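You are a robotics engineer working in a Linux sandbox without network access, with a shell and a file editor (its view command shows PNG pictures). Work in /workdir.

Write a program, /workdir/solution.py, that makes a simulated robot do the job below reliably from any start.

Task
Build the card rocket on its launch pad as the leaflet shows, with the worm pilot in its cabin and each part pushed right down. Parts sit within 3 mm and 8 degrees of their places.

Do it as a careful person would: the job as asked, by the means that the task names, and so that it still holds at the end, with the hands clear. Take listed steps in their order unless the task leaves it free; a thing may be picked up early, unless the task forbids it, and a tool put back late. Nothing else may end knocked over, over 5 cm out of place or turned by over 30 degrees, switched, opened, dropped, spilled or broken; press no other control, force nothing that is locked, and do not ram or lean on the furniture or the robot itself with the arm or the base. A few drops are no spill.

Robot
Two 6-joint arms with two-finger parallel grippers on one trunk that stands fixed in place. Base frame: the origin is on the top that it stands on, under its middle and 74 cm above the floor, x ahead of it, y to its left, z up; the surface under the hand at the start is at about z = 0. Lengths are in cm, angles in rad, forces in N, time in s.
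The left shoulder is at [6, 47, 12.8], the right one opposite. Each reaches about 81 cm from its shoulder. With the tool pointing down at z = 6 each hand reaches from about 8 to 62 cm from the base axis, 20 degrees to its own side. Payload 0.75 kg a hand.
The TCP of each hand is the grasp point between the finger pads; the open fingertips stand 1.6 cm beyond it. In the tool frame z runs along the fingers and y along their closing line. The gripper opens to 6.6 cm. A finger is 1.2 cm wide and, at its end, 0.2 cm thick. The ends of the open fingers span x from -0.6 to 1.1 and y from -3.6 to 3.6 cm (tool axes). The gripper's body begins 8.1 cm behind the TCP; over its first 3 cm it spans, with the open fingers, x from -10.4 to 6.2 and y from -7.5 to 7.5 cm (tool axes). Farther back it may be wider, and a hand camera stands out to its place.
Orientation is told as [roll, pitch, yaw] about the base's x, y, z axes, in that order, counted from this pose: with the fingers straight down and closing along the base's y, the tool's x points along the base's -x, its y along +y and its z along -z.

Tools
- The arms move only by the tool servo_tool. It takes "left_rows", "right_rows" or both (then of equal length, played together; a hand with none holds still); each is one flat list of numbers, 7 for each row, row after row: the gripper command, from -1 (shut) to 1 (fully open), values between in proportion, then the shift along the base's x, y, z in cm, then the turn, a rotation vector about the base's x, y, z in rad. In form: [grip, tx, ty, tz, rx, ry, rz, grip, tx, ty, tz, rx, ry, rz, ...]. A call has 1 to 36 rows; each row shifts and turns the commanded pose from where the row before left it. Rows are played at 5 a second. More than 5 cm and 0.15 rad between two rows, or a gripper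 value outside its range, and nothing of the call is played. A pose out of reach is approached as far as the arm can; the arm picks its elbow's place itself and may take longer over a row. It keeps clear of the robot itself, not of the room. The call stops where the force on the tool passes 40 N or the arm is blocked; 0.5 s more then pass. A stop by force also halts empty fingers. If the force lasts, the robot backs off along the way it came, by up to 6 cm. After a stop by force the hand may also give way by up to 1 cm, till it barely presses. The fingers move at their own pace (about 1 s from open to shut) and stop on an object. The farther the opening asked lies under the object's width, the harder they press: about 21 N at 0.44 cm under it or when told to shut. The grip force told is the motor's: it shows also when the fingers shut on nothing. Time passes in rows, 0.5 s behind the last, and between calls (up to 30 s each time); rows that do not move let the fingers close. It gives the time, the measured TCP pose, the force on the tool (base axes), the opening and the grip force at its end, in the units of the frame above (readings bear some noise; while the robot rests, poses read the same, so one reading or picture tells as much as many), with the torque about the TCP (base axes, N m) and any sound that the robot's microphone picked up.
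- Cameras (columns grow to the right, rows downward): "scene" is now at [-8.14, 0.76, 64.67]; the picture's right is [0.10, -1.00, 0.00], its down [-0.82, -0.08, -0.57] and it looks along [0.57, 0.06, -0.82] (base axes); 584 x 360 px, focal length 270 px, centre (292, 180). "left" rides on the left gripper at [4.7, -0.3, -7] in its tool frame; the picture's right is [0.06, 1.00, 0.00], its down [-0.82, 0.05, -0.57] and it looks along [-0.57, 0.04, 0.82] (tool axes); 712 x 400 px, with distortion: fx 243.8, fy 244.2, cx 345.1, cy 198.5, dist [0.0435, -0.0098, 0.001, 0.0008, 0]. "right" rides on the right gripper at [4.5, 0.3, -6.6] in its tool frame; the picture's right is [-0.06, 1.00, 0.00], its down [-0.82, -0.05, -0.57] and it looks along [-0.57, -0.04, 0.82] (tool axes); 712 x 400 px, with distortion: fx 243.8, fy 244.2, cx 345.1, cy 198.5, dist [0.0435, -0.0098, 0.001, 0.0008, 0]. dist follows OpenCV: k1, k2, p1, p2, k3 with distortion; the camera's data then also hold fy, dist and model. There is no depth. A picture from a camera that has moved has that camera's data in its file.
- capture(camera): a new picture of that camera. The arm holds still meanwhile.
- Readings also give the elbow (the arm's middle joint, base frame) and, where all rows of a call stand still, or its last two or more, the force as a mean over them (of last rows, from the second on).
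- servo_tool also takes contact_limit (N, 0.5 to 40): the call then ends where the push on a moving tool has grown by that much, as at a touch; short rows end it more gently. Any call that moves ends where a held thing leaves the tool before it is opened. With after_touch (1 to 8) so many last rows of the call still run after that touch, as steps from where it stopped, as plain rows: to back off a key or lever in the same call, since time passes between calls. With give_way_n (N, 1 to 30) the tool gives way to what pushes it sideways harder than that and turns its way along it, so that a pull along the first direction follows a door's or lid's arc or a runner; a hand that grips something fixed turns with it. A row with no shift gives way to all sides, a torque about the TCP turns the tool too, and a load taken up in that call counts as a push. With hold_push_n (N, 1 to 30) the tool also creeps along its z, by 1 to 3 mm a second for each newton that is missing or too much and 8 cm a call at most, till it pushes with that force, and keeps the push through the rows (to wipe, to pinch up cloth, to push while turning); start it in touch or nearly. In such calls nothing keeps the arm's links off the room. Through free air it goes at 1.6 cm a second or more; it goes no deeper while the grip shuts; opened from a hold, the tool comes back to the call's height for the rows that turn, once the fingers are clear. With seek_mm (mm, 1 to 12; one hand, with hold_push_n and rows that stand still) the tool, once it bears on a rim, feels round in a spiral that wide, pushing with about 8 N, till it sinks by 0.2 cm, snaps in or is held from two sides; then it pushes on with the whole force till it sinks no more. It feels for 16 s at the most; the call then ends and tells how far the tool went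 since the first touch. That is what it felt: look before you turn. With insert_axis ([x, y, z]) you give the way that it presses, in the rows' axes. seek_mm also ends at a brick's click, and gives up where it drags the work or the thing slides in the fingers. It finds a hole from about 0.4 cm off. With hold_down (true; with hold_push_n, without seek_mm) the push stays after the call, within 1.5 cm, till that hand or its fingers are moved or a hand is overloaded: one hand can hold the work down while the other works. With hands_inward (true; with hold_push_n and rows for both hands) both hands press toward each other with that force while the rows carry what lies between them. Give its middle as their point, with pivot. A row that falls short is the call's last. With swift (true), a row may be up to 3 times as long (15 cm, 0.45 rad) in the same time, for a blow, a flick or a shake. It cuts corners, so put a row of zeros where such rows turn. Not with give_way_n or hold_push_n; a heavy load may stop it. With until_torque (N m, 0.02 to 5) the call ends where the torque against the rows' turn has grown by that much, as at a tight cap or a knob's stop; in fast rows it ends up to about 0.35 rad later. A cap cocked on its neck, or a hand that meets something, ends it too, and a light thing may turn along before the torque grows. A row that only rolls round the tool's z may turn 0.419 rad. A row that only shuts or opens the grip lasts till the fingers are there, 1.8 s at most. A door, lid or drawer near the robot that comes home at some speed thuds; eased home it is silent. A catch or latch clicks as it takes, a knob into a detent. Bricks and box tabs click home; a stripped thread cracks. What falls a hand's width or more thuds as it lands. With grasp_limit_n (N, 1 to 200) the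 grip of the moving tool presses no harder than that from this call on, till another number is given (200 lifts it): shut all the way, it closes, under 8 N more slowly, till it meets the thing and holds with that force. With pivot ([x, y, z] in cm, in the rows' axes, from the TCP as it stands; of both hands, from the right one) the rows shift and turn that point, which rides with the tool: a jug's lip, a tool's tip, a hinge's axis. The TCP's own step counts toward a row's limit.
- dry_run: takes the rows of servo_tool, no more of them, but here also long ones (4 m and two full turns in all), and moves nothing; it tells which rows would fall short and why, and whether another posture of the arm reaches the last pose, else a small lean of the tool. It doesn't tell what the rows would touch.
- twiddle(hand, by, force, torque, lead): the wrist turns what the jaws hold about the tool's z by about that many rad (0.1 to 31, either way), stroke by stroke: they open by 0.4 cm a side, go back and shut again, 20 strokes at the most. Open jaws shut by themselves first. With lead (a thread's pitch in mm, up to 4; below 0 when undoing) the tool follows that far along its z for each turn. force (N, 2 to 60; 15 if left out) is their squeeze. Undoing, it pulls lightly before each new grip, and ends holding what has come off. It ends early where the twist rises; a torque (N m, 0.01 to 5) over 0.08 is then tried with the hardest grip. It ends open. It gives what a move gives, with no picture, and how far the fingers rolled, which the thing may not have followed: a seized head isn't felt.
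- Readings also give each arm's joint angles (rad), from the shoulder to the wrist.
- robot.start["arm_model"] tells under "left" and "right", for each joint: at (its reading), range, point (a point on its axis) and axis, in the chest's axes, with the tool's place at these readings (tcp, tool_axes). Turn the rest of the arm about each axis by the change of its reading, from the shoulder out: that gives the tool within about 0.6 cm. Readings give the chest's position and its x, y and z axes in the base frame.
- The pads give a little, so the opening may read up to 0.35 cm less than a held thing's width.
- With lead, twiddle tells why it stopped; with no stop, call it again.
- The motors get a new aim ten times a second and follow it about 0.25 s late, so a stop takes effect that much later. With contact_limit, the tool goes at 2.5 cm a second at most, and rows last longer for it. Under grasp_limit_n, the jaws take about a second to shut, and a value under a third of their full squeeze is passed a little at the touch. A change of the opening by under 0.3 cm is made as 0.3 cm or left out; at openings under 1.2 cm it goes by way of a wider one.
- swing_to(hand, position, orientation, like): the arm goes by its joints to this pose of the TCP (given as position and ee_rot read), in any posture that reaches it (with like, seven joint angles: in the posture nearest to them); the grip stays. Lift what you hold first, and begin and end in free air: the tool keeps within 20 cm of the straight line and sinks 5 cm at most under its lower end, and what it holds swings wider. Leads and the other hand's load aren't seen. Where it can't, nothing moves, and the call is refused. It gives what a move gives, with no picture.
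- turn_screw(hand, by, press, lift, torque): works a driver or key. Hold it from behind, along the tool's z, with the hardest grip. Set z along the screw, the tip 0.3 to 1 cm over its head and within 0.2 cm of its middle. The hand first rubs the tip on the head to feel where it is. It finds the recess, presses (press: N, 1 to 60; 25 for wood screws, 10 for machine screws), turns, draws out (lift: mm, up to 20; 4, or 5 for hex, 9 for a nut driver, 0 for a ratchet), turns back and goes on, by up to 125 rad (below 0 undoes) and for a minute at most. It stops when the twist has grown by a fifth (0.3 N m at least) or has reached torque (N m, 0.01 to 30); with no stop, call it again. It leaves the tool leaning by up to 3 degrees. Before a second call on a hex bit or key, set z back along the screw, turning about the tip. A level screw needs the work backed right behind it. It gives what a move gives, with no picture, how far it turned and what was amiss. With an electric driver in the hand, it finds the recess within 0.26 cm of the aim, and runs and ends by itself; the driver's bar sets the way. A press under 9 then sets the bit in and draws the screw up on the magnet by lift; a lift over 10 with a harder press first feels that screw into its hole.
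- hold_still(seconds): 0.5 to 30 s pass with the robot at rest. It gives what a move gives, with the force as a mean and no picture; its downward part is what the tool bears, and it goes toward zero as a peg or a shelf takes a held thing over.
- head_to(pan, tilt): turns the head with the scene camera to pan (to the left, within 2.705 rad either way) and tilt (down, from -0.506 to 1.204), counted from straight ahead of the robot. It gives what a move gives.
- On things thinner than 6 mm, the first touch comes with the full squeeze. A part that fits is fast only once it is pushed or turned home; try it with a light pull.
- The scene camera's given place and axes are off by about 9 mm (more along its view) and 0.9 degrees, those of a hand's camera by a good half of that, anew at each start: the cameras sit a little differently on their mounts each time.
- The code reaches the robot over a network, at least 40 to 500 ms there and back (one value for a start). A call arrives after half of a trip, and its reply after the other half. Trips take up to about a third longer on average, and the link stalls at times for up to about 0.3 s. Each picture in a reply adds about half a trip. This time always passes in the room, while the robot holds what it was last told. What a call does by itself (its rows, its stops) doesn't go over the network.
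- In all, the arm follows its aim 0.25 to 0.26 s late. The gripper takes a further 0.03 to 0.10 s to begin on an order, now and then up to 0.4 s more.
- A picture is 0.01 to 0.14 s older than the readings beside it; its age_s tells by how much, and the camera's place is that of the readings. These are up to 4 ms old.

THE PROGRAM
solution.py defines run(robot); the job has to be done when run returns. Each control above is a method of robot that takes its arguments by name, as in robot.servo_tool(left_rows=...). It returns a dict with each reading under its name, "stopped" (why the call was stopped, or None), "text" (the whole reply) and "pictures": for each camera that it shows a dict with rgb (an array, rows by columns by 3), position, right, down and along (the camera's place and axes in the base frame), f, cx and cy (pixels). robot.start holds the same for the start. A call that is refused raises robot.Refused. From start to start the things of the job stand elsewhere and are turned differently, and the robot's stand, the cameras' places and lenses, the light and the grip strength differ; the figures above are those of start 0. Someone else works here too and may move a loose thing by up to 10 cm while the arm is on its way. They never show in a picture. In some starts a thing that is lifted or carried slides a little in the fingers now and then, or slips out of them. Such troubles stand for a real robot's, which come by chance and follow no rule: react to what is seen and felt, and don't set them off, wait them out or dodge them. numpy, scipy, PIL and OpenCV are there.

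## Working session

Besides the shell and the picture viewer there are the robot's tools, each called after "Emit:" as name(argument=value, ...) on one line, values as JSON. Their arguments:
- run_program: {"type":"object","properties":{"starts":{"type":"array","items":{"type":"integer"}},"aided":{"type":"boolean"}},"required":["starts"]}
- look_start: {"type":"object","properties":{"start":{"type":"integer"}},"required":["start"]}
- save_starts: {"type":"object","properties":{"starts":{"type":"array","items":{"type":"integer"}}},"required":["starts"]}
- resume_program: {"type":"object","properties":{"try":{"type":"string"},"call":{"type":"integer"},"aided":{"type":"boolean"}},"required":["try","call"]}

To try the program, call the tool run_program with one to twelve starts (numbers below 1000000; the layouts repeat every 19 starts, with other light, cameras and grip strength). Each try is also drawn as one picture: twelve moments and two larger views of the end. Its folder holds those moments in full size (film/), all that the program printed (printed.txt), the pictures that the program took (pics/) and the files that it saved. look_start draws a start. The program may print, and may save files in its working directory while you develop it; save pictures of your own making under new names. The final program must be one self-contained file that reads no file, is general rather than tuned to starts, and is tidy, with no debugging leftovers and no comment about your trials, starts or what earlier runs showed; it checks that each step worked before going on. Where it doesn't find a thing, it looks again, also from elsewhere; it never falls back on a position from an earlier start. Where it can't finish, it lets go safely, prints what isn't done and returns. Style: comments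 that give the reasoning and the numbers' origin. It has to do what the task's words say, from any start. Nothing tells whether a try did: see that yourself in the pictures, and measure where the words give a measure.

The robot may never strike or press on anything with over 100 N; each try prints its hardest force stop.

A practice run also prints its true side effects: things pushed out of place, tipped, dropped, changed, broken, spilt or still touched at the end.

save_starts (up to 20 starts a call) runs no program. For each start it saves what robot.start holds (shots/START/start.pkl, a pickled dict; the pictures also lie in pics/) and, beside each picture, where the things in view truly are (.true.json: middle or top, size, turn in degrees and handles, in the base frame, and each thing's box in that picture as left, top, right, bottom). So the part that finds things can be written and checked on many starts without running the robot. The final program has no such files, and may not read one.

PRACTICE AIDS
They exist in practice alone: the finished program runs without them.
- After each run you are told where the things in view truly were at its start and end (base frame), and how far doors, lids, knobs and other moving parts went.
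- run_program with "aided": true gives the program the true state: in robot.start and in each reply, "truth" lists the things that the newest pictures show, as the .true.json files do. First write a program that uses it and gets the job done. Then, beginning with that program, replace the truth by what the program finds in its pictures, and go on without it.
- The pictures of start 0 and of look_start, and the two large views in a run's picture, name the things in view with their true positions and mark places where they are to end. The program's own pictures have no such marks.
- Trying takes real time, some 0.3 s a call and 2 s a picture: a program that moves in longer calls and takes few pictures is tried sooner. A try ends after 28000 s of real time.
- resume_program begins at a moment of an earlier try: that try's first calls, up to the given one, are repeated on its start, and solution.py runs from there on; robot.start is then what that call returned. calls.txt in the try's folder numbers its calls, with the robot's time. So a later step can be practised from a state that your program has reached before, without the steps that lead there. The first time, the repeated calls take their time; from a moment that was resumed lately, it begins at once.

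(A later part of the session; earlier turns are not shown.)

```bash
cd /workdir/dev; cat p4_view.py p5_arm.py
```

```text
# ---------------------------------------------------------------- pictures

FIXED = np.zeros(6)


def loose(shift, tilt, yaw=None, rise=None):
    """How far (standard deviations) a fit may shift and turn something in its own axes."""
    return np.array([shift, shift, shift if rise is None else rise,
                     tilt, tilt, tilt if yaw is None else yaw], float)


class Body:
    """A shape at a pose. A fit may move it by `spread`, and moves it along with its carrier."""

    def __init__(self, shape, T, spread=FIXED, carrier=None):
        self.shape, self.pose, self.spread, self.carrier = shape, T, spread, carrier


class View(Body):
    """One picture with its lens, its camera's pose and each paint's likeness."""

    def __init__(self, picture, white=None):
        axes = np.column_stack([picture[k] for k in ("right", "down", "along")])
        super().__init__(None, pose(Rotation.from_matrix(axes).as_matrix(), picture["position"]))
        self.fingers = []               # (shape, pose in the camera) of what rides with it
        self.rgb = np.asarray(picture["rgb"], np.float32)
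        self.focal = np.array([picture["f"], picture.get("fy", picture["f"])], float)
        # The lens data count from the picture's corner, the arrays from the first pixel's middle.
        self.centre = np.array([picture["cx"], picture["cy"]], float) - 0.5
        self.dist = np.array(picture.get("dist", np.zeros(5)), float)
        self.size = np.array(self.rgb.shape[1::-1])
        self.white = self.find_white() if white is None else white
        self.likeness = paint_likeness(cv2.GaussianBlur(self.rgb, (0, 0), 0.7) / self.white)

    def find_white(self):
        """The camera's colour cast, from the table, wall and paper, which are bright and grey."""
        pixels = self.rgb[::3, ::3].reshape(-1, 3)
        top = pixels.max(1)
        pale = (top > 90) & (top < 245) & (pixels.min(1) > 0.65 * top)
        pale &= pixels[:, 0] > 0.9 * pixels[:, 1]
        if pale.sum() < 100:
            return np.ones(3, np.float32)
        return np.median(pixels[pale] / pixels[pale, 1:2], axis=0)

    def project(self, points):
        depth = np.maximum(points[..., 2], 1e-3)
        x, y = points[..., 0] / depth, points[..., 1] / depth
        k1, k2, p1, p2, k3 = self.dist
        r2 = np.minimum(x * x + y * y, 3.5)     # the lens formula folds back beyond the corners
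        gain = 1 + r2 * (k1 + r2 * (k2 + r2 * k3))
        return np.stack([x * gain + 2 * p1 * x * y + p2 * (r2 + 2 * x * x),
                         y * gain + 2 * p2 * x * y + p1 * (r2 + 2 * y * y)],
                        -1) * self.focal + self.centre

    def rays(self, pixels):
        flat = ((np.asarray(pixels, float) - self.centre) / self.focal).reshape(-1, 1, 2)
        flat = cv2.undistortPoints(flat, np.eye(3), self.dist).reshape(-1, 2)
        return np.column_stack([flat, np.ones(len(flat))])

    def holds(self, pixels, margin=3):
        return ((pixels > margin) & (pixels < self.size - 1 - margin)).all(-1)

    def colours(self, pixels):
        return cv2.remap(self.rgb, pixels.astype(np.float32), None, cv2.INTER_CUBIC,
                         borderMode=cv2.BORDER_REPLICATE)

    def suits(self, own, other, pixels):
        """How well pixels suit one side of an edge between two paints."""
        column, row = np.moveaxis(np.clip(np.rint(pixels), 0, self.size - 1).astype(int), -1, 0)
        return np.where(own == NONE, 1 - OWN_COLOUR[other] * self.likeness[other, row, column],
                        self.likeness[own, row, column])


def cast(bodies, rays):
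    """Depth and paint of the first face on each ray. Bodies: (shape, pose in the camera)."""
    depth, paint = np.full(len(rays), np.inf), np.full(len(rays), NONE)
    for shape, T in bodies:
        a, b, c = np.moveaxis(apply(T, shape.triangles), 1, 0)
        ab = np.cross(a, b)
        volume = (ab * c).sum(1)
        front = np.flatnonzero(volume < 0)
        a, b, c = a[front], b[front], c[front]
        u, v, w = rays @ ab[front].T, rays @ np.cross(b, c).T, rays @ np.cross(c, a).T
        ray, face = np.nonzero((u < 0) & (v < 0) & (w < 0))
        hit = volume[front[face]] / (u[ray, face] + v[ray, face] + w[ray, face])
        order = np.argsort(-hit)
        order = order[hit[order] < depth[ray[order]]]
        depth[ray[order]] = hit[order]
        paint[ray[order]] = shape.triangle_paints[front[face[order]]]
    return depth, paint


class Outline:
    """Points along the edges of one body that a view should show, with the paints beside them."""

    def __init__(self, view, shape, T, bodies, spacing=3.0):
        lines, paints = shape.lines(inverse(T)[:3, 3])
        ends = apply(T, lines)
        pixels = np.minimum(np.linalg.norm(np.diff(view.project(ends), axis=1)[:, 0], axis=1), 600)
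        total = np.r_[0, np.cumsum(pixels + 1e-6)]
        steps = np.arange(spacing / 2, total[-1], spacing)
        line = np.searchsorted(total, steps) - 1
        share = ((steps - total[line]) / (pixels[line] + 1e-6))[:, None]
        points = lines[line, 0] * (1 - share) + lines[line, 1] * share
        seen = apply(T, points)
        at = view.project(seen)
        along = unit(view.project(seen + 0.01 * unit(ends[line, 1] - ends[line, 0])) - at)
        across = np.column_stack([-along[:, 1], along[:, 0]])
        paints = paints[line]
        keep = np.flatnonzero(view.holds(at) & (seen[:, 2] > 1))
        if len(keep):
            rays = [seen[keep] / seen[keep, 2:]] + [
                view.rays(at[keep] + step * across[keep]) for step in (-1.8, 1.8)]
            depth, paint = cast(bodies, np.concatenate(rays))
            beside = paint.reshape(3, -1)[1:].T
            paints[keep] = np.where(paints[keep] < 0, beside, paints[keep])
            shown = depth[:len(keep)] > seen[keep, 2] - 0.08
            if FINGER not in shape.triangle_paints:
                shown &= (beside != FINGER).all(1)
            keep = keep[shown & (paints[keep] != NONE).any(1)]
        self.view, self.points, self.at = view, points[keep], at[keep]
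        self.along, self.across, self.paints = along[keep], across[keep], paints[keep]
        self.crease = self.paints[:, 0] == self.paints[:, 1]

    def strength(self, offsets):
        """How sharp and how well coloured an edge lies at offsets across each point.

        The offsets are half a pixel apart; the outermost four on each side get no answer.
        """
        spots = self.at[:, None] + offsets[:, None] * self.across[:, None]
        colours = sum(self.view.colours(spots + step * self.along[:, None])
                      for step in (-1.2, 0, 1.2)) / 3
        slope = np.linalg.norm(colours[:, 6:-2] - colours[:, 2:-6]
                               + colours[:, 5:-3] - colours[:, 3:-5], axis=2) / 3
        left, right = self.paints[:, :1], self.paints[:, 1:]
        return slope, (self.view.suits(left, right, spots[:, :-8])
                       * self.view.suits(right, left, spots[:, 8:]))

    def match(self, reach):
        """Find each point's edge within reach (pixels): its offset and a weight from 0 to 1."""
        self.offset, self.weight = np.zeros((2, len(self.at)))
        if not len(self.at):
            return
        offsets = np.arange(-reach - 2.5, reach + 2.6, 0.5)
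        slope, suits = self.strength(offsets)
        before, here, after = slope[:, :-2], slope[:, 1:-1], slope[:, 2:]
        offsets = offsets[5:-5]
        # Picture grain makes slopes of about 2 grey levels a pixel, true edges of 5 to 50.
        merit = ((here >= before) & (here > after)) * suits[:, 1:-1] * here ** 2 / (here ** 2 + 25)
        best = (np.arange(len(merit)),
                (merit * here ** 0.3 / (1 + (1.5 * offsets / reach) ** 2)).argmax(1))
        bend = np.minimum(before[best] - 2 * here[best] + after[best], -1e-6)
        self.offset = offsets[best[1]] + np.clip(0.25 * (before - after)[best] / bend, -0.25, 0.25)
        self.weight = merit[best] * np.where(self.crease, 0.5 * (reach <= 3), 1.0)

    def errors(self, T):
        moved = self.view.project(apply(T, self.points)) - self.at
        return (moved * self.across).sum(1) - self.offset


class Fit:
    """Least-squares fit of bodies and cameras, so that the bodies' edges fall on the pictures'.

    Edges are sought within each of the reaches (pixels) in turn. `hiding` only covers things.
    """

    def __init__(self, views, bodies, hiding=(), reaches=(8, 5, 3, 2, 2), spacing=3.0):
        self.movable = [thing for thing in [*views, *bodies] if thing.spread.any()]
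        self.spread = np.concatenate([thing.spread for thing in self.movable] + [[]])
        self.pairs = list(itertools.product(views, bodies))
        self.x = np.zeros(len(self.spread))     # in units of the spread
        for reach in reaches:
            self.outlines = []
            for view in views:
                seen = [(body.shape, self.in_view(view, body, self.x))
                        for body in [*bodies, *hiding]]
                self.outlines += [Outline(view, *own, seen + view.fingers, spacing)
                                  for own in seen[:len(bodies)]]
            for outline in self.outlines:
                outline.match(reach)
            if self.movable:
                self.improve(reach)

    def improve(self, reach):
        weight = np.concatenate([outline.weight for outline in self.outlines])
        error = self.errors(self.x)
        slopes = np.column_stack([(self.errors(self.x + step) - error) * 1e3 if spread
                                  else 0 * error for step, spread
                                  in zip(1e-3 * np.eye(len(self.x)), self.spread)])
        step = np.zeros(len(self.x))
        for tolerance in np.geomspace(reach, max(reach / 4, 0.5), 6):
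            # Neighbouring points err together, so each counts as if it were a pixel out.
            w = weight / (1 + ((error + slopes @ step) / tolerance) ** 2) ** 2
            w = w / max(1, reach / 3) ** 2
            self.normal = slopes.T @ (w[:, None] * slopes) + np.eye(len(step))
            step = -np.linalg.solve(self.normal, slopes.T @ (w * error) + self.x)
        self.x = self.x + step

    def pose(self, thing, x=None):
        x = self.x if x is None else x
        T = thing.pose
        if thing in self.movable:
            T = T @ nudge((x * self.spread)[6 * self.movable.index(thing):])
        if thing.carrier:
            T = self.pose(thing.carrier, x) @ inverse(thing.carrier.pose) @ T
        return T

    def in_view(self, view, body, x):
        return inverse(self.pose(view, x)) @ self.pose(body, x)

    def errors(self, x):
        return np.concatenate([outline.errors(self.in_view(*pair, x))
                               for outline, pair in zip(self.outlines, self.pairs)])

    def hits(self, body, view=None):
        """For each point of a body's outline, whether an edge lies where the fit puts it."""
        return np.concatenate([
            ((outline.weight > 0.2) & (np.abs(outline.errors(self.in_view(*pair, self.x))) < 1))[
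                ~outline.crease]
            for outline, pair in zip(self.outlines, self.pairs)
            if pair[1] is body and view in (None, pair[0])])

    def found(self, body, view=None):
        """The share of a body's outline that was found; a dozen points are too few to tell."""
        hits = self.hits(body, view)
        return hits.sum() / max(len(hits), 16)


def slide_over(view, shape, T, hiding, reach):
    """Slide a body across the view by up to `reach` (cm): its best pose and merit (0 to 1)."""
    to_camera = inverse(view.pose)
    T = to_camera @ T
    bodies = [(shape, T)] + [(body.shape, to_camera @ body.pose) for body in hiding]
    middle = apply(T, shape.points.mean(0))
    scale = view.focal[0] / max(middle[2], 1)   # pixels to the cm
    stride = max(1, round(reach * scale / 10))
    outline = Outline(view, shape, T, bodies + view.fingers, spacing=2.0 + stride)
    use = ~outline.crease
    if use.sum() < 8:
        return view.pose @ T, 0.0
    at, across, paints = outline.at[use], outline.across[use], outline.paints[use]
    steps = stride * np.arange(-10, 11)
    shifts = np.stack(np.meshgrid(steps, steps), -1).reshape(-1, 2)
    sides = [at[:, None] + shifts + k * (1 + 0.7 * stride) * across[:, None] for k in (-1, 1)]
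    contrast = ((view.colours(sides[0]) - view.colours(sides[1])) ** 2).sum(2)
    merit = contrast / (contrast + 15 ** 2)
    for k in (0, 1):
        merit = merit * view.suits(paints[:, k, None], paints[:, 1 - k, None], sides[k])
    merit = merit.mean(0)
    ray = view.rays(view.project(middle) + shifts[merit.argmax()])[0]
    return view.pose @ shifted(T, unit(ray) * length(middle) - middle), float(merit.max())


# ---------------------------------------------------------------- arms

DOWN = np.diag([-1.0, 1.0, -1.0])       # tool axes at roll = pitch = yaw = 0
JOINTS = [0, 1, 3, 4, 5, 6]             # the third of the seven readings is a dummy
FULL_OPENING = 6.6
PINCH = np.array([0.25, 0.0, 1.2])      # the fingers toe in, so they bear here, near their tips
# Friction keeps each joint this far behind its command: half the slack measured on reversing it.
TRAIL = np.array([0.003, 0.019, 0.007, 0.004, 0.003, 0.004])


class Trouble(Exception):
    """A step did not work."""


def tool_pose(at, yaw, lean, roll=0.0):
    """The tool pointing down, leant so that the fingers reach out along the yaw."""
    return pose(turn(yaw * Z) @ turn(-lean * Y) @ turn(roll * X) @ DOWN, at)


def between(A, B, share):
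    g = gap(A, B) * share
    return pose(turn(g[3:]) @ A[:3, :3], A[:3, 3] + g[:3])


def box_points(low, high, step):
    """Points on the faces of a box, at most `step` apart."""
    axes = [np.linspace(a, b, math.ceil((b - a) / step) + 1) for a, b in zip(low, high)]
    points = np.array(list(itertools.product(*axes)))
    return points[((points == low) | (points == high)).any(1)]


def finger_points():
    corners = np.array([[(x, y, z) for x in (x0, (x0 + x1) / 2, x1) for y in (y0, y1)]
                        for z, x0, x1, y0, y1 in WHOLE_FINGER])
    return np.concatenate([np.linspace(a, b, 6).reshape(-1, 3)
                           for a, b in zip(corners, corners[1:])])


HAND_POINTS = np.concatenate([box_points(*box, 2.6) for box in HAND_BOXES])
FINGER_POINTS = finger_points()


def hand_points(opening):
    finger = FINGER_POINTS + opening / 2 * Y
    return np.concatenate([finger, finger * [1, -1, 1], HAND_POINTS])


class Arm:
    """One arm. Its `joints` and poses are true ones: the readings plus calibrated offsets."""

    def __init__(self, robot, side):
        self.robot, self.side = robot, side
        start = robot.start
        model = start["arm_model"][side]
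        chest = pose(np.array(start["chest axes"]).T, start["chest position"])
        self.rest = np.array(model["at"])[JOINTS]
        self.limits = np.array(model["range"])[JOINTS]
        self.axes = unit(np.array(model["axis"])[JOINTS]) @ chest[:3, :3].T
        self.points = apply(chest, np.array(model["point"])[JOINTS])
        self.rest_tool = chest @ pose(
            Rotation.from_matrix(np.array(model["tool_axes"]).T).as_matrix(), model["tcp"])
        self.shoulder = self.points[1]
        self.wrist = apply(inverse(self.rest_tool), self.points[4])     # in tool axes
        self.offsets, self.mount_error = np.zeros(6), np.zeros(6)
        self.lag = np.zeros(6)          # command minus reading
        self.grip = 1.0
        self.load = None                # the part that it holds, and that part's pose in the tool
        self.hear(start)
        self.first_view = View(start["pictures"][side])
        self.given_mount = inverse(self.chain(self.read)[0]) @ self.first_view.pose

    def links(self, joints):
        """The tool's pose, each joint's axis and a point on each axis."""
        R, shift, axes, points = np.eye(3), np.zeros(3), [], []
        for axis, point, angle in zip(self.axes, self.points, joints - self.rest):
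            axes.append(R @ axis)
            points.append(R @ point + shift)
            R = R @ turn(axis * angle)
            shift = points[-1] - R @ point
        return pose(R, shift) @ self.rest_tool, np.array(axes), np.array(points)

    def chain(self, joints):
        """The tool's pose, and the matrix that turns joint steps into its shift and turn."""
        T, axes, points = self.links(joints)
        return T, np.vstack([np.cross(axes, T[:3, 3] - points).T, axes.T])

    def solve(self, T, joints):
        """The joint angles near the given ones that put the tool at T, or None."""
        for _ in range(25):
            here, slopes = self.chain(joints)
            miss = gap(here, T)
            if length(miss[:3]) < 1e-3 and length(miss[3:]) < 1e-4:
                return joints
            step = np.linalg.lstsq(slopes, miss, rcond=None)[0]
            joints = joints + step * min(1, 0.5 / np.abs(step).max())
        return None

    def azimuth(self, point):
        return heading(point - self.shoulder)

    def stretch(self, T):
        """Shoulder to wrist; the arm is straight at 60.6."""
        return length(apply(T, self.wrist) - self.shoulder)

    def posture(self, T, near=None):
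        """Joint angles for a pose, well within reach and the joints' ranges, or None."""
        if not 16 < self.stretch(T) < 58.5:
            return None
        seed = near
        if near is None:
            swung = wrap(self.azimuth(apply(T, self.wrist)) - self.azimuth(self.points[4]))
            seed = np.array([self.rest[0] + swung * self.axes[0, 2], 0.0, 1.5, 0.0, 1.4, 0.0])
            seed[5] = -gap(self.chain(seed)[0], T)[3:] @ T[:3, 2]
        joints = self.solve(T, seed)
        if joints is None:
            return None
        if near is None:
            if joints[4] < 0:
                joints = joints * [1, 1, 1, 1, -1, 1] + [0, 0, 0, math.pi, 0, math.pi]
            joints = wrap(joints)
        return joints if self.allows(joints) else None

    def allows(self, joints):
        """Control is lost where the arm is straight or the wrist's two rolls line up."""
        inside = np.minimum(joints - self.limits[:, 0], self.limits[:, 1] - joints).min() > 0.1
        return inside and joints[2] > 0.5 and joints[4] > 0.25

    def room(self, joints, points, solids):
        """How far the forearm, and points that ride with the tool, stay from solids."""
        T, _, hinges = self.links(joints)
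        return min(clearance(apply(T, points), solids),
                   clearance(np.linspace(hinges[2], hinges[4], 7), solids) - LIMB)

    def solids(self):
        T, _, hinges = self.links(self.joints)
        forearm = hinges[4] - hinges[2]
        return hand_solids(T) + [box(pose(turn(swing(Z, forearm)), hinges[2]),
                                     [-LIMB, -LIMB, 0], [LIMB, LIMB, length(forearm)])]

    def hear(self, reply):
        def reading(name):
            return np.array(reply[f"{self.side}_{name}"], float)
        T = pose(Rotation.from_euler("xyz", reading("ee_rot")).as_matrix() @ DOWN,
                 reading("position"))
        # Angles read in steps of 0.1 degree (0.0005 rad rms), the position in steps of 0.1 mm.
        joints = reading("joint angles")[JOINTS]
        here, slopes = self.chain(joints)
        sureness = np.repeat([0.1, 1.0], 3)
        self.read = joints + np.linalg.lstsq(
            np.vstack([slopes * sureness[:, None], np.eye(6)]),
            np.r_[gap(here, T) * sureness, np.zeros(6)], rcond=None)[0]
        self.opening, self.force = float(reading("opening")), reading("wrist_force")

    @property
    def joints(self):
        return self.read + self.offsets

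    @property
    def tool(self):
        return self.chain(self.joints)[0]

    @property
    def mount(self):
        return self.given_mount @ nudge(self.mount_error)

    def fingers(self, T, shapes=FINGERS):
        return [(shape, T @ pose(at=side * self.opening / 2 * Y))
                for shape, side in zip(shapes, (1, -1))]

    def look(self):
        """A picture from the hand's camera, with the readings and the tool's pose that go with it."""
        view = View(self.robot.capture(camera=self.side)["pictures"][self.side],
                    self.first_view.white)
        view.read = self.solve(view.pose @ inverse(self.given_mount), self.read)
        view.tool = self.chain(view.read + self.offsets)[0]
        view.pose = view.tool @ self.mount
        view.fingers = self.fingers(inverse(self.mount))
        return view

    def play(self, commands, **options):
        """Send the command through true joint positions."""
        commands = [q - self.offsets for q in commands]
        poses = [self.chain(q)[0] for q in [self.read + self.lag] + commands]
        rows = []
        for A, B in zip(poses, poses[1:]):
            step = gap(A, B)
            count = math.ceil(max(length(step[:3]) / 4.9, length(step[3:]) / 0.148, 1))
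            rows += [[float(self.grip)] + (step / count).tolist()] * count
        for first in range(0, len(rows), 36):
            flat = [value for row in rows[first:first + 36] for value in row]
            reply = self.robot.servo_tool(**{f"{self.side}_rows": flat}, **options)
            self.hear(reply)
            if reply["stopped"] or "out of reach" in reply["text"]:
                self.lag = np.zeros(6)  # the robot has taken its command back to where it is
                raise Trouble(f"the {self.side} arm stopped: {reply['stopped'] or 'out of reach'}")
        self.lag = commands[-1] - self.read

    def follow(self, path):
        """Go through joint positions, leading each joint by its trail."""
        self.lag = lead = np.clip(self.lag, -TRAIL, TRAIL)
        commands = []
        for before, q in zip([self.joints] + path, path):
            step = q - before
            lead = lead + (np.sign(step) * TRAIL - lead) * np.minimum(np.abs(step) / 0.001, 1)
            commands.append(q + lead)
        self.play(commands)
        self.lag = lead                 # what it misses by beyond that is sag, and stays

    def sweep(self, stops):
        """Joint positions on straight lines between stops, about 3 cm of the tool's way apart."""
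        path = []
        for a, b in zip(stops, stops[1:]):
            count = math.ceil(max(np.abs((b - a) / [0.06, 0.06, 0.08, 0.12, 0.12, 0.13]).max(), 1))
            path += list(np.linspace(a, b, count + 1)[1:]) + [b]    # a pause keeps the corner
        return path[:-1]

    def move(self, goal, pace=1.5):
        """Take the tool along a straight line, by `pace` cm a row."""
        start, path = self.tool, [self.joints]
        step = gap(start, goal)
        count = math.ceil(max(length(step[:3]) / pace, length(step[3:]) / 0.08, 1))
        for k in range(1, count + 1):
            path.append(self.solve(between(start, goal, k / count), path[-1]))
            if path[-1] is None:
                raise Trouble(f"the {self.side} arm cannot reach that far")
        self.follow(path[1:])

    def steer(self, *shifts, twists=(0,)):
        """Shift the command itself, and twist it about z. Sideways the tool follows to 0.5 mm."""
        slopes = self.chain(self.joints)[1]
        self.play([self.joints + self.lag + np.linalg.solve(slopes, np.r_[shift, twist * Z])
                   for shift, twist in zip(shifts, twists)])

    def miss(self, goal, point):
        return apply(goal, point) - apply(self.tool, point)

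    def settle(self, goal, within, point=PINCH):
        """Bring a point of the tool down on its goal, never up: the shoulder has 2 cm of slack."""
        self.move(shifted(goal, np.clip(-self.miss(goal, point)[2], 0.25, 0.8) * Z), 0.6)
        for _ in range(10):
            miss = self.miss(goal, point)
            miss[2] = np.clip(miss[2], -0.3, 0)
            if length(miss * [1, 1, 0.4]) < within:
                break
            self.steer(miss)
        LOG('settled', self.miss(goal, point), gap(self.tool, goal)[3:])

    def wiggle(self, radius, twist):
        """Once round a small circle, twisting to and fro, so that what has caught slips in."""
        angles = np.linspace(0, 2 * math.pi, 13)
        self.steer(*[radius * level(a) for a in angles], 0 * Z,
                   twists=np.r_[twist * np.sin(2 * angles), 0])

    def push_down(self, goal, point, guided, wiggle=None):
        """Go down till a goal is reached or the way is blocked, then ease off.

        Below the height `guided` the work itself leads the tool, so it is hardly steered.
        """
        stalled, easy, miss = 0, self.lag, self.miss(goal, point)
        for _ in range(40):
            self.steer((1.0 if -miss[2] > guided else 0.3) * miss * [1, 1, 0] - 0.3 * Z)
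            before, miss = miss, self.miss(goal, point)
            # The joints stick for some steps in free air too, but then the force reads under
            # 5 N. Each step against something solid adds about 3 N.
            if self.force[2] < 5:
                easy = self.lag
            stalled = 0 if miss[2] - before[2] > 0.08 else stalled + (self.force[2] >= 5)
            LOG('push', stalled, miss, gap(self.tool, goal)[3:], self.force)
            if miss[2] > (-0.15 if stalled else 0.2) or stalled > 2 or self.force[2] > 16:
                break
            if stalled and wiggle:
                self.wiggle(*wiggle)
                LOG('push', 9, self.miss(goal, point), gap(self.tool, goal)[3:], self.force)
        self.play([self.joints + easy])

    def set_opening(self, width, **options):
        self.grip = np.clip(2 * width / FULL_OPENING - 1, -1, 1)
        self.play([self.joints + self.lag] * 3, **options)
```

```bash
cd /workdir/dev; cat p6_room.py p7_see.py
```

```text
# ---------------------------------------------------------------- the room

LIMB = 4.0      # half the forearm's thickness, with its motors
WALL = -58.0    # the wall on the right stands at y = -60 or beyond; the elbow is 2 cm thicker


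def box(T, low, high):
    """A solid: the pose of its middle, its half sizes, and whether it is round about its z."""
    low, high = np.array(low, float), np.array(high, float)
    return T @ pose(at=(low + high) / 2), (high - low) / 2, False


def hand_solids(tool):
    open_fingers = [([-2.5, -6.5, -8], [2.5, 6.5, -2]), ([-1.5, -5, -2], [1.5, 5, 1.6])]
    return [box(tool, *corners) for corners in HAND_BOXES + open_fingers]


def clearance(points, solids):
    """The least distance from points to solids (below zero inside them)."""
    least = np.inf
    for T, half, is_round in solids:
        p = np.abs((points - T[:3, 3]) @ T[:3, :3])
        beyond = (np.column_stack([np.hypot(p[:, 0], p[:, 1]), p[:, 2]]) - half[1:] if is_round
                  else p - half)
        outside = np.sqrt((np.maximum(beyond, 0) ** 2).sum(1))
        least = min(least, (outside + np.minimum(beyond.max(1), 0)).min())
    return least


class Room:
    """What is known of the table, and moving the arms without touching any of it."""

    def __init__(self, robot):
        self.robot = robot
        self.arms = [Arm(robot, side) for side in ("left", "right")]
        self.board = None               # the pose of the board: its mat, racks and leaflet
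        self.pad, self.parts = make_pad(), make_parts()
        self.built = []                 # the parts that sit on the pad

    def other(self, arm):
        return self.arms[arm is self.arms[0]]

    def things(self, without=()):
        """The pad and the parts, as far as they are known and not in a hand."""
        held = [arm.load[0] for arm in self.arms if arm.load]
        return [thing for thing in [self.pad] + self.parts
                if thing.pose is not None and thing not in held and thing not in without]

    def ground(self):
        solids = [box(pose(), [-200, -200, -10], [200, 200, 0])]
        if self.board is not None:
            solids.append(box(self.board, np.r_[-MAT_HALF, 0], np.r_[MAT_HALF, MAT_TOP]))
        return solids

    def fixtures(self):
        """The wall, the head's pole (with the distance that the robot keeps), leaflet and racks."""
        solids = [box(pose(), [-200, -200, 0], [200, WALL, 200]),
                  (pose(at=[-2, 0, 30]), np.array([6.0, 6.0, 30.0]), True)]
        if self.board is not None:
            solids += [box(self.board @ LEAFLET, [0, -21, 0], [8, 21, 29.7])]
            solids += [box(self.board @ T, [-0.85, -5.5, 0], [0.85, 5.5, 2.3]) for T in RACKS]
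        return solids

    def obstacles(self, without=()):
        return self.fixtures() + [thing.solid() for thing in self.things(without)]

    def floor(self, points, under=None):
        """The height of what a thing at these places stands on."""
        height = MAT_TOP * (np.abs(apply(inverse(self.board), points)[..., :2]) < MAT_HALF).all(-1)
        if under is not self.pad and self.pad.pose is not None:
            on_pad = np.abs(apply(inverse(self.pad.pose), points)[..., :2]) < self.pad.half[:2]
            height = np.where(on_pad.all(-1), MAT_TOP + PAD_HEIGHT, height)
        return height

    def room_for(self, arm, more=()):
        """A function that tells how much room the arm and its load have in a posture."""
        points = hand_points(arm.opening)
        if arm.load:
            part, held = arm.load
            points = np.concatenate([points, apply(held, part.plain.points[::3])])
        solids = self.ground() + self.obstacles() + self.other(arm).solids() + list(more)
        return lambda joints: arm.room(joints, points, solids)

    def route(self, arm, goal):
        """Joint positions on a free way to a posture, or None."""
        room, start = self.room_for(arm), arm.joints
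        ends = [(arm.chain(q)[0][:3, 3], room(q)) for q in (start, goal)]

        def free(joints):
            # Two centimetres cover the sag and the corners cut; near tight ends less must do.
            at = arm.chain(joints)[0][:3, 3]
            needed = min([2.0] + [had - 0.2 + 0.2 * length(at - end) for end, had in ends])
            return arm.allows(joints) and room(joints) > needed
        # The straight way first, then ever wider detours, most of them upward.
        chance = np.random.default_rng(0)
        for size in np.linspace(0, 1, 300):
            detours = size * chance.normal([0, -0.3, -0.25, 0, 0, 0], [0.3, 0.3, 0.4, 0, 0.2, 0],
                                           (2, 6))
            stops = [start + detours[0], goal + detours[1]] if size else []
            if all(map(free, stops)):
                path = arm.sweep([start] + stops + [goal])
                if all(map(free, path[:-1])):
                    return path
        return None

    def go(self, arm, joints):
        path = None if joints is None else self.route(arm, joints)
        if path is None:
            raise Trouble(f"no free way for the {arm.side} arm")
        arm.follow(path)

    def park(self, arm):
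        """High up beside the board, out of the head camera's and the other arm's way."""
        at = arm.shoulder * [1, 0.7, 0] + [22, 0, 24]
        joints = arm.posture(tool_pose(at, arm.azimuth(at), 0.1))
        if np.abs(joints - arm.joints).max() > 0.1:
            self.go(arm, joints)

    def aim(self, arm, target, distance, yaw, lean, roll=0.0, margin=2.0, more=(), facing=None):
        """Point the arm's camera at a target, from as near the wished side as is free.

        With `facing`, it should look along that line, one way or the other.
        """
        room = self.room_for(arm, more)
        in_the_way = self.obstacles() + self.other(arm).solids() + list(more)
        # The fingers leave the picture free up to 0.45 rad from the tool's z; aim at the middle.
        sight, options = np.array([-math.sin(0.25), 0, math.cos(0.25)]), []
        for farther, aside, tilt in itertools.product(
                (0, 3, 7, 11), np.arange(-10, 11) * 0.2, np.arange(-5, 3) * 0.15):
            T = tool_pose([0, 0, 0], yaw + aside, min(lean + tilt, 1.0), roll)
            T = shifted(T, target - apply(T, arm.mount[:3, 3] + (distance + farther) * sight))
            cost = length([farther / 12, aside, tilt / 0.6])
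            if facing is not None:
                cost += 5 * max(0.65 - abs(facing @ T[:3, :3] @ sight), 0)
            options.append((cost, T))
        for _, T in sorted(options, key=first):
            joints = arm.posture(T)
            line = target - np.arange(6, distance, 1.5)[:, None] * (T[:3, :3] @ sight)
            if joints is not None and clearance(line, in_the_way) > 1 and room(joints) > margin:
                path = self.route(arm, joints)
                if path:
                    return arm.follow(path)
        raise Trouble(f"the {arm.side} camera cannot get a view")


# ---------------------------------------------------------------- finding things

SEEN = 0.6      # the share of its outline that shows that a thing is there


class Survey(Room):
    """Calibrates the arms and cameras on the pad, and finds the things."""

    def __init__(self, robot):
        super().__init__(robot)
        self.head_error = pose()        # the head camera's true pose in its given one

    def look_round(self):
        for arm in self.arms:
            self.park(arm)
        view = View(self.robot.capture(camera="scene")["pictures"]["scene"])
        view.pose = view.pose @ self.head_error
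        return view

    def bodies(self, without=()):
        """All that is known and can hide something."""
        return [Body(FITTINGS, self.board)] + [Body(thing.plain, thing.pose)
                                               for thing in self.things(without)]

    def find_board(self, view):
        """The mat is the largest green patch. The leaflet hides its far edge."""
        green = cv2.morphologyEx((view.likeness[MAT] > 0.5).astype(np.uint8), cv2.MORPH_CLOSE,
                                 np.ones((3, 3)))
        count, labels, stats, _ = cv2.connectedComponentsWithStats(green)
        if count < 2:
            raise Trouble("the board is not in sight")
        pixels = np.argwhere(labels == 1 + stats[1:, cv2.CC_STAT_AREA].argmax())[:, ::-1]
        rays, eye = view.rays(pixels) @ view.pose[:3, :3].T, view.pose[:3, 3]
        points = eye + rays * (MAT_TOP - eye[2]) / rays[:, 2:]
        yaw = wrap(math.radians(cv2.minAreaRect(points[:, :2].astype(np.float32))[2]), math.pi / 2)
        low, high = np.percentile(points @ turn(yaw * Z), [0.5, 99.5], axis=0)
        T = pose(turn(yaw * Z)) @ pose(at=[low[0] + MAT_HALF[0], (low[1] + high[1]) / 2, 0])
        mat = Body(MAT_SHAPE, T, loose(2.0, 0, yaw=0.05, rise=0))
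        fit = Fit([view], [mat], [Body(FITTINGS, T, carrier=mat)], reaches=(8, 6, 5, 4))
        self.board = fit.pose(mat)

    def likely_spots(self, thing, view):
        """The free places on the table where the view shows most of a thing's colour."""
        like = np.clip(5 * view.likeness[thing.paint] - 4, 0, 1)
        if thing.paint == WHITE:        # so is the table, but it is plain
            grey = view.rgb.mean(2)
            like = like * np.clip(np.abs(grey - cv2.GaussianBlur(grey, (0, 0), 2)) / 12, 0, 1)
        grid = np.stack(np.meshgrid(np.arange(-10, 62.0), np.arange(-45, 46.0), 0), -1)[:, :, 0]
        grid[..., 2] = self.floor(grid, thing) + min(thing.half[2], 2.4)
        seen = apply(inverse(view.pose), grid)
        heat = cv2.remap(cv2.GaussianBlur(like, (0, 0), 1.5), view.project(seen).astype(np.float32),
                         None, cv2.INTER_LINEAR) * (seen[..., 2] > 5)
        # What is known already may have the same colour: the leaflet's drawings above all.
        lit = heat > 0.02
        known = [(body.shape, inverse(view.pose) @ body.pose) for body in self.bodies([thing])]
        depth, paint = cast(known + view.fingers, seen[lit] / seen[lit][:, 2:])
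        heat[lit] *= (depth > seen[lit][:, 2]) & (paint != thing.paint)
        heat = cv2.GaussianBlur(heat, (0, 0), 0.5 * thing.half[0])
        peaks = (heat == cv2.dilate(heat, np.ones((7, 7)))) & (heat > max(0.03, 0.3 * heat.max()))
        return grid[peaks][np.argsort(-heat[peaks])][:6]

    def stood(self, thing, R, ray_from, ray_to):
        """The pose at which a thing so turned rests with its middle on a ray."""
        rise = -((thing.plain.points - thing.middle) @ R[2]).min()
        centre = ray_to
        for _ in range(2):
            share = (self.floor(centre, thing) + rise - ray_from[2]) / (ray_to[2] - ray_from[2])
            centre = ray_from + share * (ray_to - ray_from)
        return pose(R, centre - R @ thing.middle)

    def refit(self, thing, T, views, reaches=(8, 5, 3, 2, 2)):
        """Fit a thing that rests near a pose: the share of its outline found, and its pose."""
        if thing is self.pad:
            spread = loose(1.0, 0, yaw=0.1, rise=0)
        else:
            spread = loose(0.5, 0.15, yaw=0 if thing.round else 0.1)
        body = Body(thing.plain, T, spread)
        fit = Fit(views, [body], self.bodies([thing]), reaches, spacing=2.0)
        return min(fit.found(body, view) for view in views), fit.pose(body)

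    def search_at(self, thing, view, spot):
        """Try each way of resting near a spot: the share found and the pose of the best."""
        hiding, eye, tries = self.bodies([thing]), view.pose[:3, 3], []
        for R in thing.attitudes(heading(self.board[:, 0])):
            T, merit = slide_over(view, thing.plain, self.stood(thing, R, eye, spot), hiding, 3)
            tries.append((merit, self.stood(thing, R, eye, apply(T, thing.middle))))
        reach = round(2 + 0.5 * view.focal[0] / length(spot - eye))     # half a centimetre
        # Far off, several ways look alike; upright is the likeliest.
        tries.sort(key=lambda entry: -entry[0] - 0.15 * (tilt_of(entry[1]) < 0.1))
        return max((self.refit(thing, T, [view], (reach, 3, 2, 2)) for _, T in tries[:5]),
                   key=lambda entry: entry[0] + 0.2 / reach * math.cos(tilt_of(entry[1])))

    def search(self, thing, view):
        """The poses at which a view may show a thing, the likeliest first."""
        taken = [other.solid() for other in self.things([thing]) if other not in self.built]
        leaflet = box(self.board @ LEAFLET, [-1, -21, -2], [30, 21, 40])
        finds = []
        for rank, spot in enumerate(self.likely_spots(thing, view)):
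            share, T = self.search_at(thing, view, spot)
            LOG('  spot', thing.name, spot, share, apply(T, thing.middle))
            if share > SEEN - 0.1 and clearance(apply(T, [thing.middle]), taken + [leaflet]) > 0:
                finds.append((share - 0.03 * rank, T))
        return [T for _, T in sorted(finds, key=first, reverse=True)]

    def update(self, view):
        """See where the pad and the loose parts are now; somebody may have moved them."""
        def gone(thing):
            if thing.pose is None:
                return True
            share, T = self.refit(thing, thing.pose, [view], (3, 2, 2))
            LOG('  there', thing.name, share, apply(T, thing.middle) - thing.centre)
            return share < SEEN or length(apply(T, thing.middle) - thing.centre) > 1
        if gone(self.pad):
            self.find_pad(view)
        lost = [part for part in self.parts[len(self.built):] if gone(part)]
        for part in lost:
            part.pose = None
        # The cabin comes last, as it is the likeliest to be mistaken.
        for part in sorted(lost, key=lambda part: part.paint == WHITE):
            part.pose = next(iter(self.search(part, view)), None)

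    def move_pad(self, T):
        """The pad is at a new pose, and the rocket with it."""
        for part in self.built:
            part.pose = T @ inverse(self.pad.pose) @ part.pose
        self.pad.pose = T

    def find_pad(self, view):
        finds = self.search(self.pad, view)
        if not finds:
            raise Trouble("the launch pad is not in sight")
        self.move_pad(finds[0])

    def fit_fingers(self, arm):
        """Where the camera sits on the hand, from the fingers: it is off by up to 2 cm."""
        view, fits = arm.first_view, []
        bodies = [Body(*finger) for finger in arm.fingers(pose(), FINGER_ENDS)]
        view.spread = loose(0.4, 0.01, rise=0.8)
        for along in (-1.6, -0.8, 0, 0.8, 1.6):
            view.pose = arm.given_mount @ pose(at=along * Z)
            fit = Fit([view], bodies, reaches=(16, 12, 8, 5, 3, 2))
            fits.append((np.mean([fit.found(body) for body in bodies]), fit.pose(view), fit.normal))
        share, mount, normal = max(fits, key=first)
        LOG('fingers', arm.side, share, gap(pose(), inverse(arm.given_mount) @ mount))
        if share < 0.4:
            mount, normal = arm.given_mount, np.eye(6)
        return (gap(pose(), inverse(arm.given_mount) @ mount),
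                np.linalg.cholesky(normal).T / view.spread)

    def sight_pad(self, view):
        """The pad's pose in a hand camera's view, or None."""
        hiding = self.bodies([self.pad])
        tries = [slide_over(view, self.pad.plain, turned(self.pad.pose, a * Z), hiding, 3)
                 for a in (-0.08, -0.04, 0, 0.04, 0.08)]
        body = Body(self.pad.plain, max(tries, key=lambda entry: entry[1])[0], loose(1.0, 0.05))
        fit = Fit([view], [body], hiding, reaches=(12, 8, 5, 3, 2, 2))
        LOG('sight', fit.found(body), len(fit.hits(body)), gap(self.pad.pose, fit.pose(body)))
        return inverse(view.pose) @ fit.pose(body) if fit.found(body) > SEEN else None

    def adjust(self, sightings, mounts):
        """Find the joint offsets, camera mounts and pad pose that explain the sightings best."""
        before = self.pad.pose

        def misses(x):
            for arm, values in zip(self.arms, x[3:].reshape(2, 12)):
                arm.offsets, arm.mount_error = values[:6].copy(), values[6:].copy()
            self.pad.pose = before @ pose(turn(x[2] * Z), [x[0], x[1], 0])
            return np.array([gap(arm.chain(view.read + arm.offsets)[0] @ arm.mount @ seen,
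                                 self.pad.pose) for arm, view, seen in sightings])

        def residuals(x):
            # Sightings repeat to about 0.7 mm and 0.004 rad; offsets are a few degrees at most.
            return np.concatenate(
                [(misses(x) / np.repeat([0.07, 0.004], 3)).ravel()]
                + [np.r_[arm.offsets / 0.04, 0.5 * sureness @ (arm.mount_error - mount)]
                   for arm, (mount, sureness) in zip(self.arms, mounts)])
        x = np.concatenate([np.zeros(3)] + [np.r_[a.offsets, a.mount_error] for a in self.arms])
        left = misses(least_squares(residuals, x, loss="soft_l1", x_scale="jac", max_nfev=12).x)
        # All else was placed by the head camera as the pad was, so it moves along.
        change = self.pad.pose @ inverse(before)
        self.board = change @ self.board
        for part in self.things([self.pad]):
            part.pose = change @ part.pose
        return left

    def calibrate_arms(self, mounts):
        """The joints read off by fixed angles. Views of the pad from all round tell them."""
        sightings = []
        for arm in self.arms:
            for k, (distance, yaw, lean, roll) in enumerate([
                    (32, 0, 0.4, 0), (26, 0.7, 0.3, 0.25), (28, 0.3, 0.85, -0.1),
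                    (22, -0.3, 0.7, 0.3), (24, -0.8, 0.3, -0.25), (21, 0, 0.1, 0),
                    (34, 0.1, 0.6, -0.35)]):
                top = apply(self.pad.pose, PAD_HEIGHT * Z)
                # Till the first views are in, the hand may be 5 cm from where it seems to be.
                self.aim(arm, top, distance, arm.azimuth(top) + yaw, lean, roll,
                         margin=max(6 - 2 * k, 3))
                view = arm.look()
                seen = self.sight_pad(view)
                if seen is not None:
                    sightings.append((arm, view, seen))
                    misses = self.adjust(sightings, mounts)
            self.park(arm)
            if sum(entry[0] is arm for entry in sightings) < 6:
                raise Trouble("the launch pad was not where it had been seen")
        LOG('calib', len(sightings), np.abs(misses).max(0), misses.std(0))
        for arm in self.arms:
            LOG(arm.side, np.degrees(arm.offsets), arm.mount_error)
        if np.abs(misses[:, :3]).max() > 0.4:
            raise Trouble("the views of the launch pad do not agree")
        return sightings

    def calibrate_head(self, view):
        """Set the head camera right by the pad, which the hands have placed."""
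        given = view.pose @ inverse(self.head_error)
        view.spread = loose(1.5, 0.02)
        pad, mat = Body(self.pad.plain, self.pad.pose), Body(MAT_SHAPE, self.board)
        mat.spread = loose(1.0, 0, yaw=0.03, rise=0)
        hiding = [Body(FITTINGS, self.board, carrier=mat)] + self.bodies([self.pad])[1:]
        fit = Fit([view], [pad, mat], hiding, reaches=(6, 4, 3, 2, 2), spacing=2.0)
        LOG('head', fit.found(pad), fit.found(mat), gap(given, fit.pose(view)))
        self.head_error, self.board = inverse(given) @ fit.pose(view), fit.pose(mat)

    def orient_pad(self, sightings):
        """As in the leaflet, the red card follows the grain (x) and the pilot faces us (y)."""
        side = np.r_[np.arange(-6.5, -1, 0.25), np.arange(1, 6.5, 0.25)]     # beside the slots
        grid = np.stack(np.meshgrid(side, side, PAD_HEIGHT), -1)[:, :, 0]
        ripple = np.zeros(2)
        for _, view, seen in sightings:
            here, *beside = (view.colours(view.project(apply(seen, grid + step))).mean(2)
                             for step in (0 * X, 0.3 * X, 0.3 * Y))
            ripple += np.median(np.abs(np.array(beside) - here), axis=(1, 2))
        LOG('grain', ripple)
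        T = turned(self.pad.pose, math.pi / 2 * (ripple[0] > ripple[1]) * Z)
        self.pad.pose = turned(T, math.pi * (T[0, 1] > 0) * Z)

    def prepare(self):
        mounts = [self.fit_fingers(arm) for arm in self.arms]
        for arm, (mount, _) in zip(self.arms, mounts):
            arm.mount_error = mount
        view = self.look_round()
        self.find_board(view)
        self.update(view)
        pad_seen = self.pad.pose
        sightings = self.calibrate_arms(mounts)
        seen_from = self.pad.pose @ inverse(pad_seen) @ view.pose
        self.head_error = self.head_error @ inverse(view.pose) @ seen_from
        view.pose = seen_from
        self.calibrate_head(view)
        self.orient_pad(sightings)

    def spin(self, part, T, views, hiding):
        """Turn a round part about its axis till its slits, windows or eyes are where they show."""
        paints = sorted([part.paint, WHITE if part.paint == GREEN else ANY])

        def merit(angle):
            body = Body(part.shape, T @ pose(turn(angle * Z)))
            fit = Fit(views, [body], hiding, reaches=(2,), spacing=1.5)
            return sum((outline.weight[(np.sort(outline.paints) == paints).all(1)] - 0.2).sum()
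                       for outline in fit.outlines)
        angles = np.arange(0, part.period, min(0.15, part.period / 16))
        merits = np.array([merit(angle) for angle in angles])
        LOG('spin', part.name, merits.max() - np.median(merits), merits.round().astype(int).tolist())
        return T @ pose(turn(angles[merits.argmax()] * Z))

    def inspect(self, part):
        """Look at a part closely from two sides. False if it is not where it was seen."""
        spot, views = part.centre, []
        arm = min(self.arms, key=lambda arm: length(arm.shoulder - spot))
        self.park(self.other(arm))
        arm.set_opening(FULL_OPENING)
        # From the robot's side first, where the cards in their racks show their faces.
        side = math.copysign(1, arm.shoulder[1])
        for distance, yaw, lean in ((20, 0.8 * side, 0.5), (17, -0.4 * side * part.round, 0.3)):
            self.aim(arm, spot, distance, arm.azimuth(spot) + yaw, lean)
            views.append(arm.look())
            if len(views) == 1:
                share, T = self.search_at(part, views[0], spot)
            else:
                share, T = self.refit(part, T, views)
            spot = apply(T, part.middle)
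            LOG('inspect', part.name, share, spot, math.degrees(tilt_of(T)))
            if share < SEEN - 0.1:
                return False
        if part.marked:
            T = self.spin(part, T, views, self.bodies([part]))
        part.pose, part.views = T, views
        return True

    def locate(self, part):
        """Find a part's exact pose."""
        view = self.look_round()
        self.update(view)
        if part.pose is not None and self.inspect(part):
            return
        view = self.look_round()
        part.pose = None
        for part.pose in self.search(part, view):
            if self.inspect(part):
                return
        part.pose = None
        raise Trouble(f"the {part.name} is not in sight")
```

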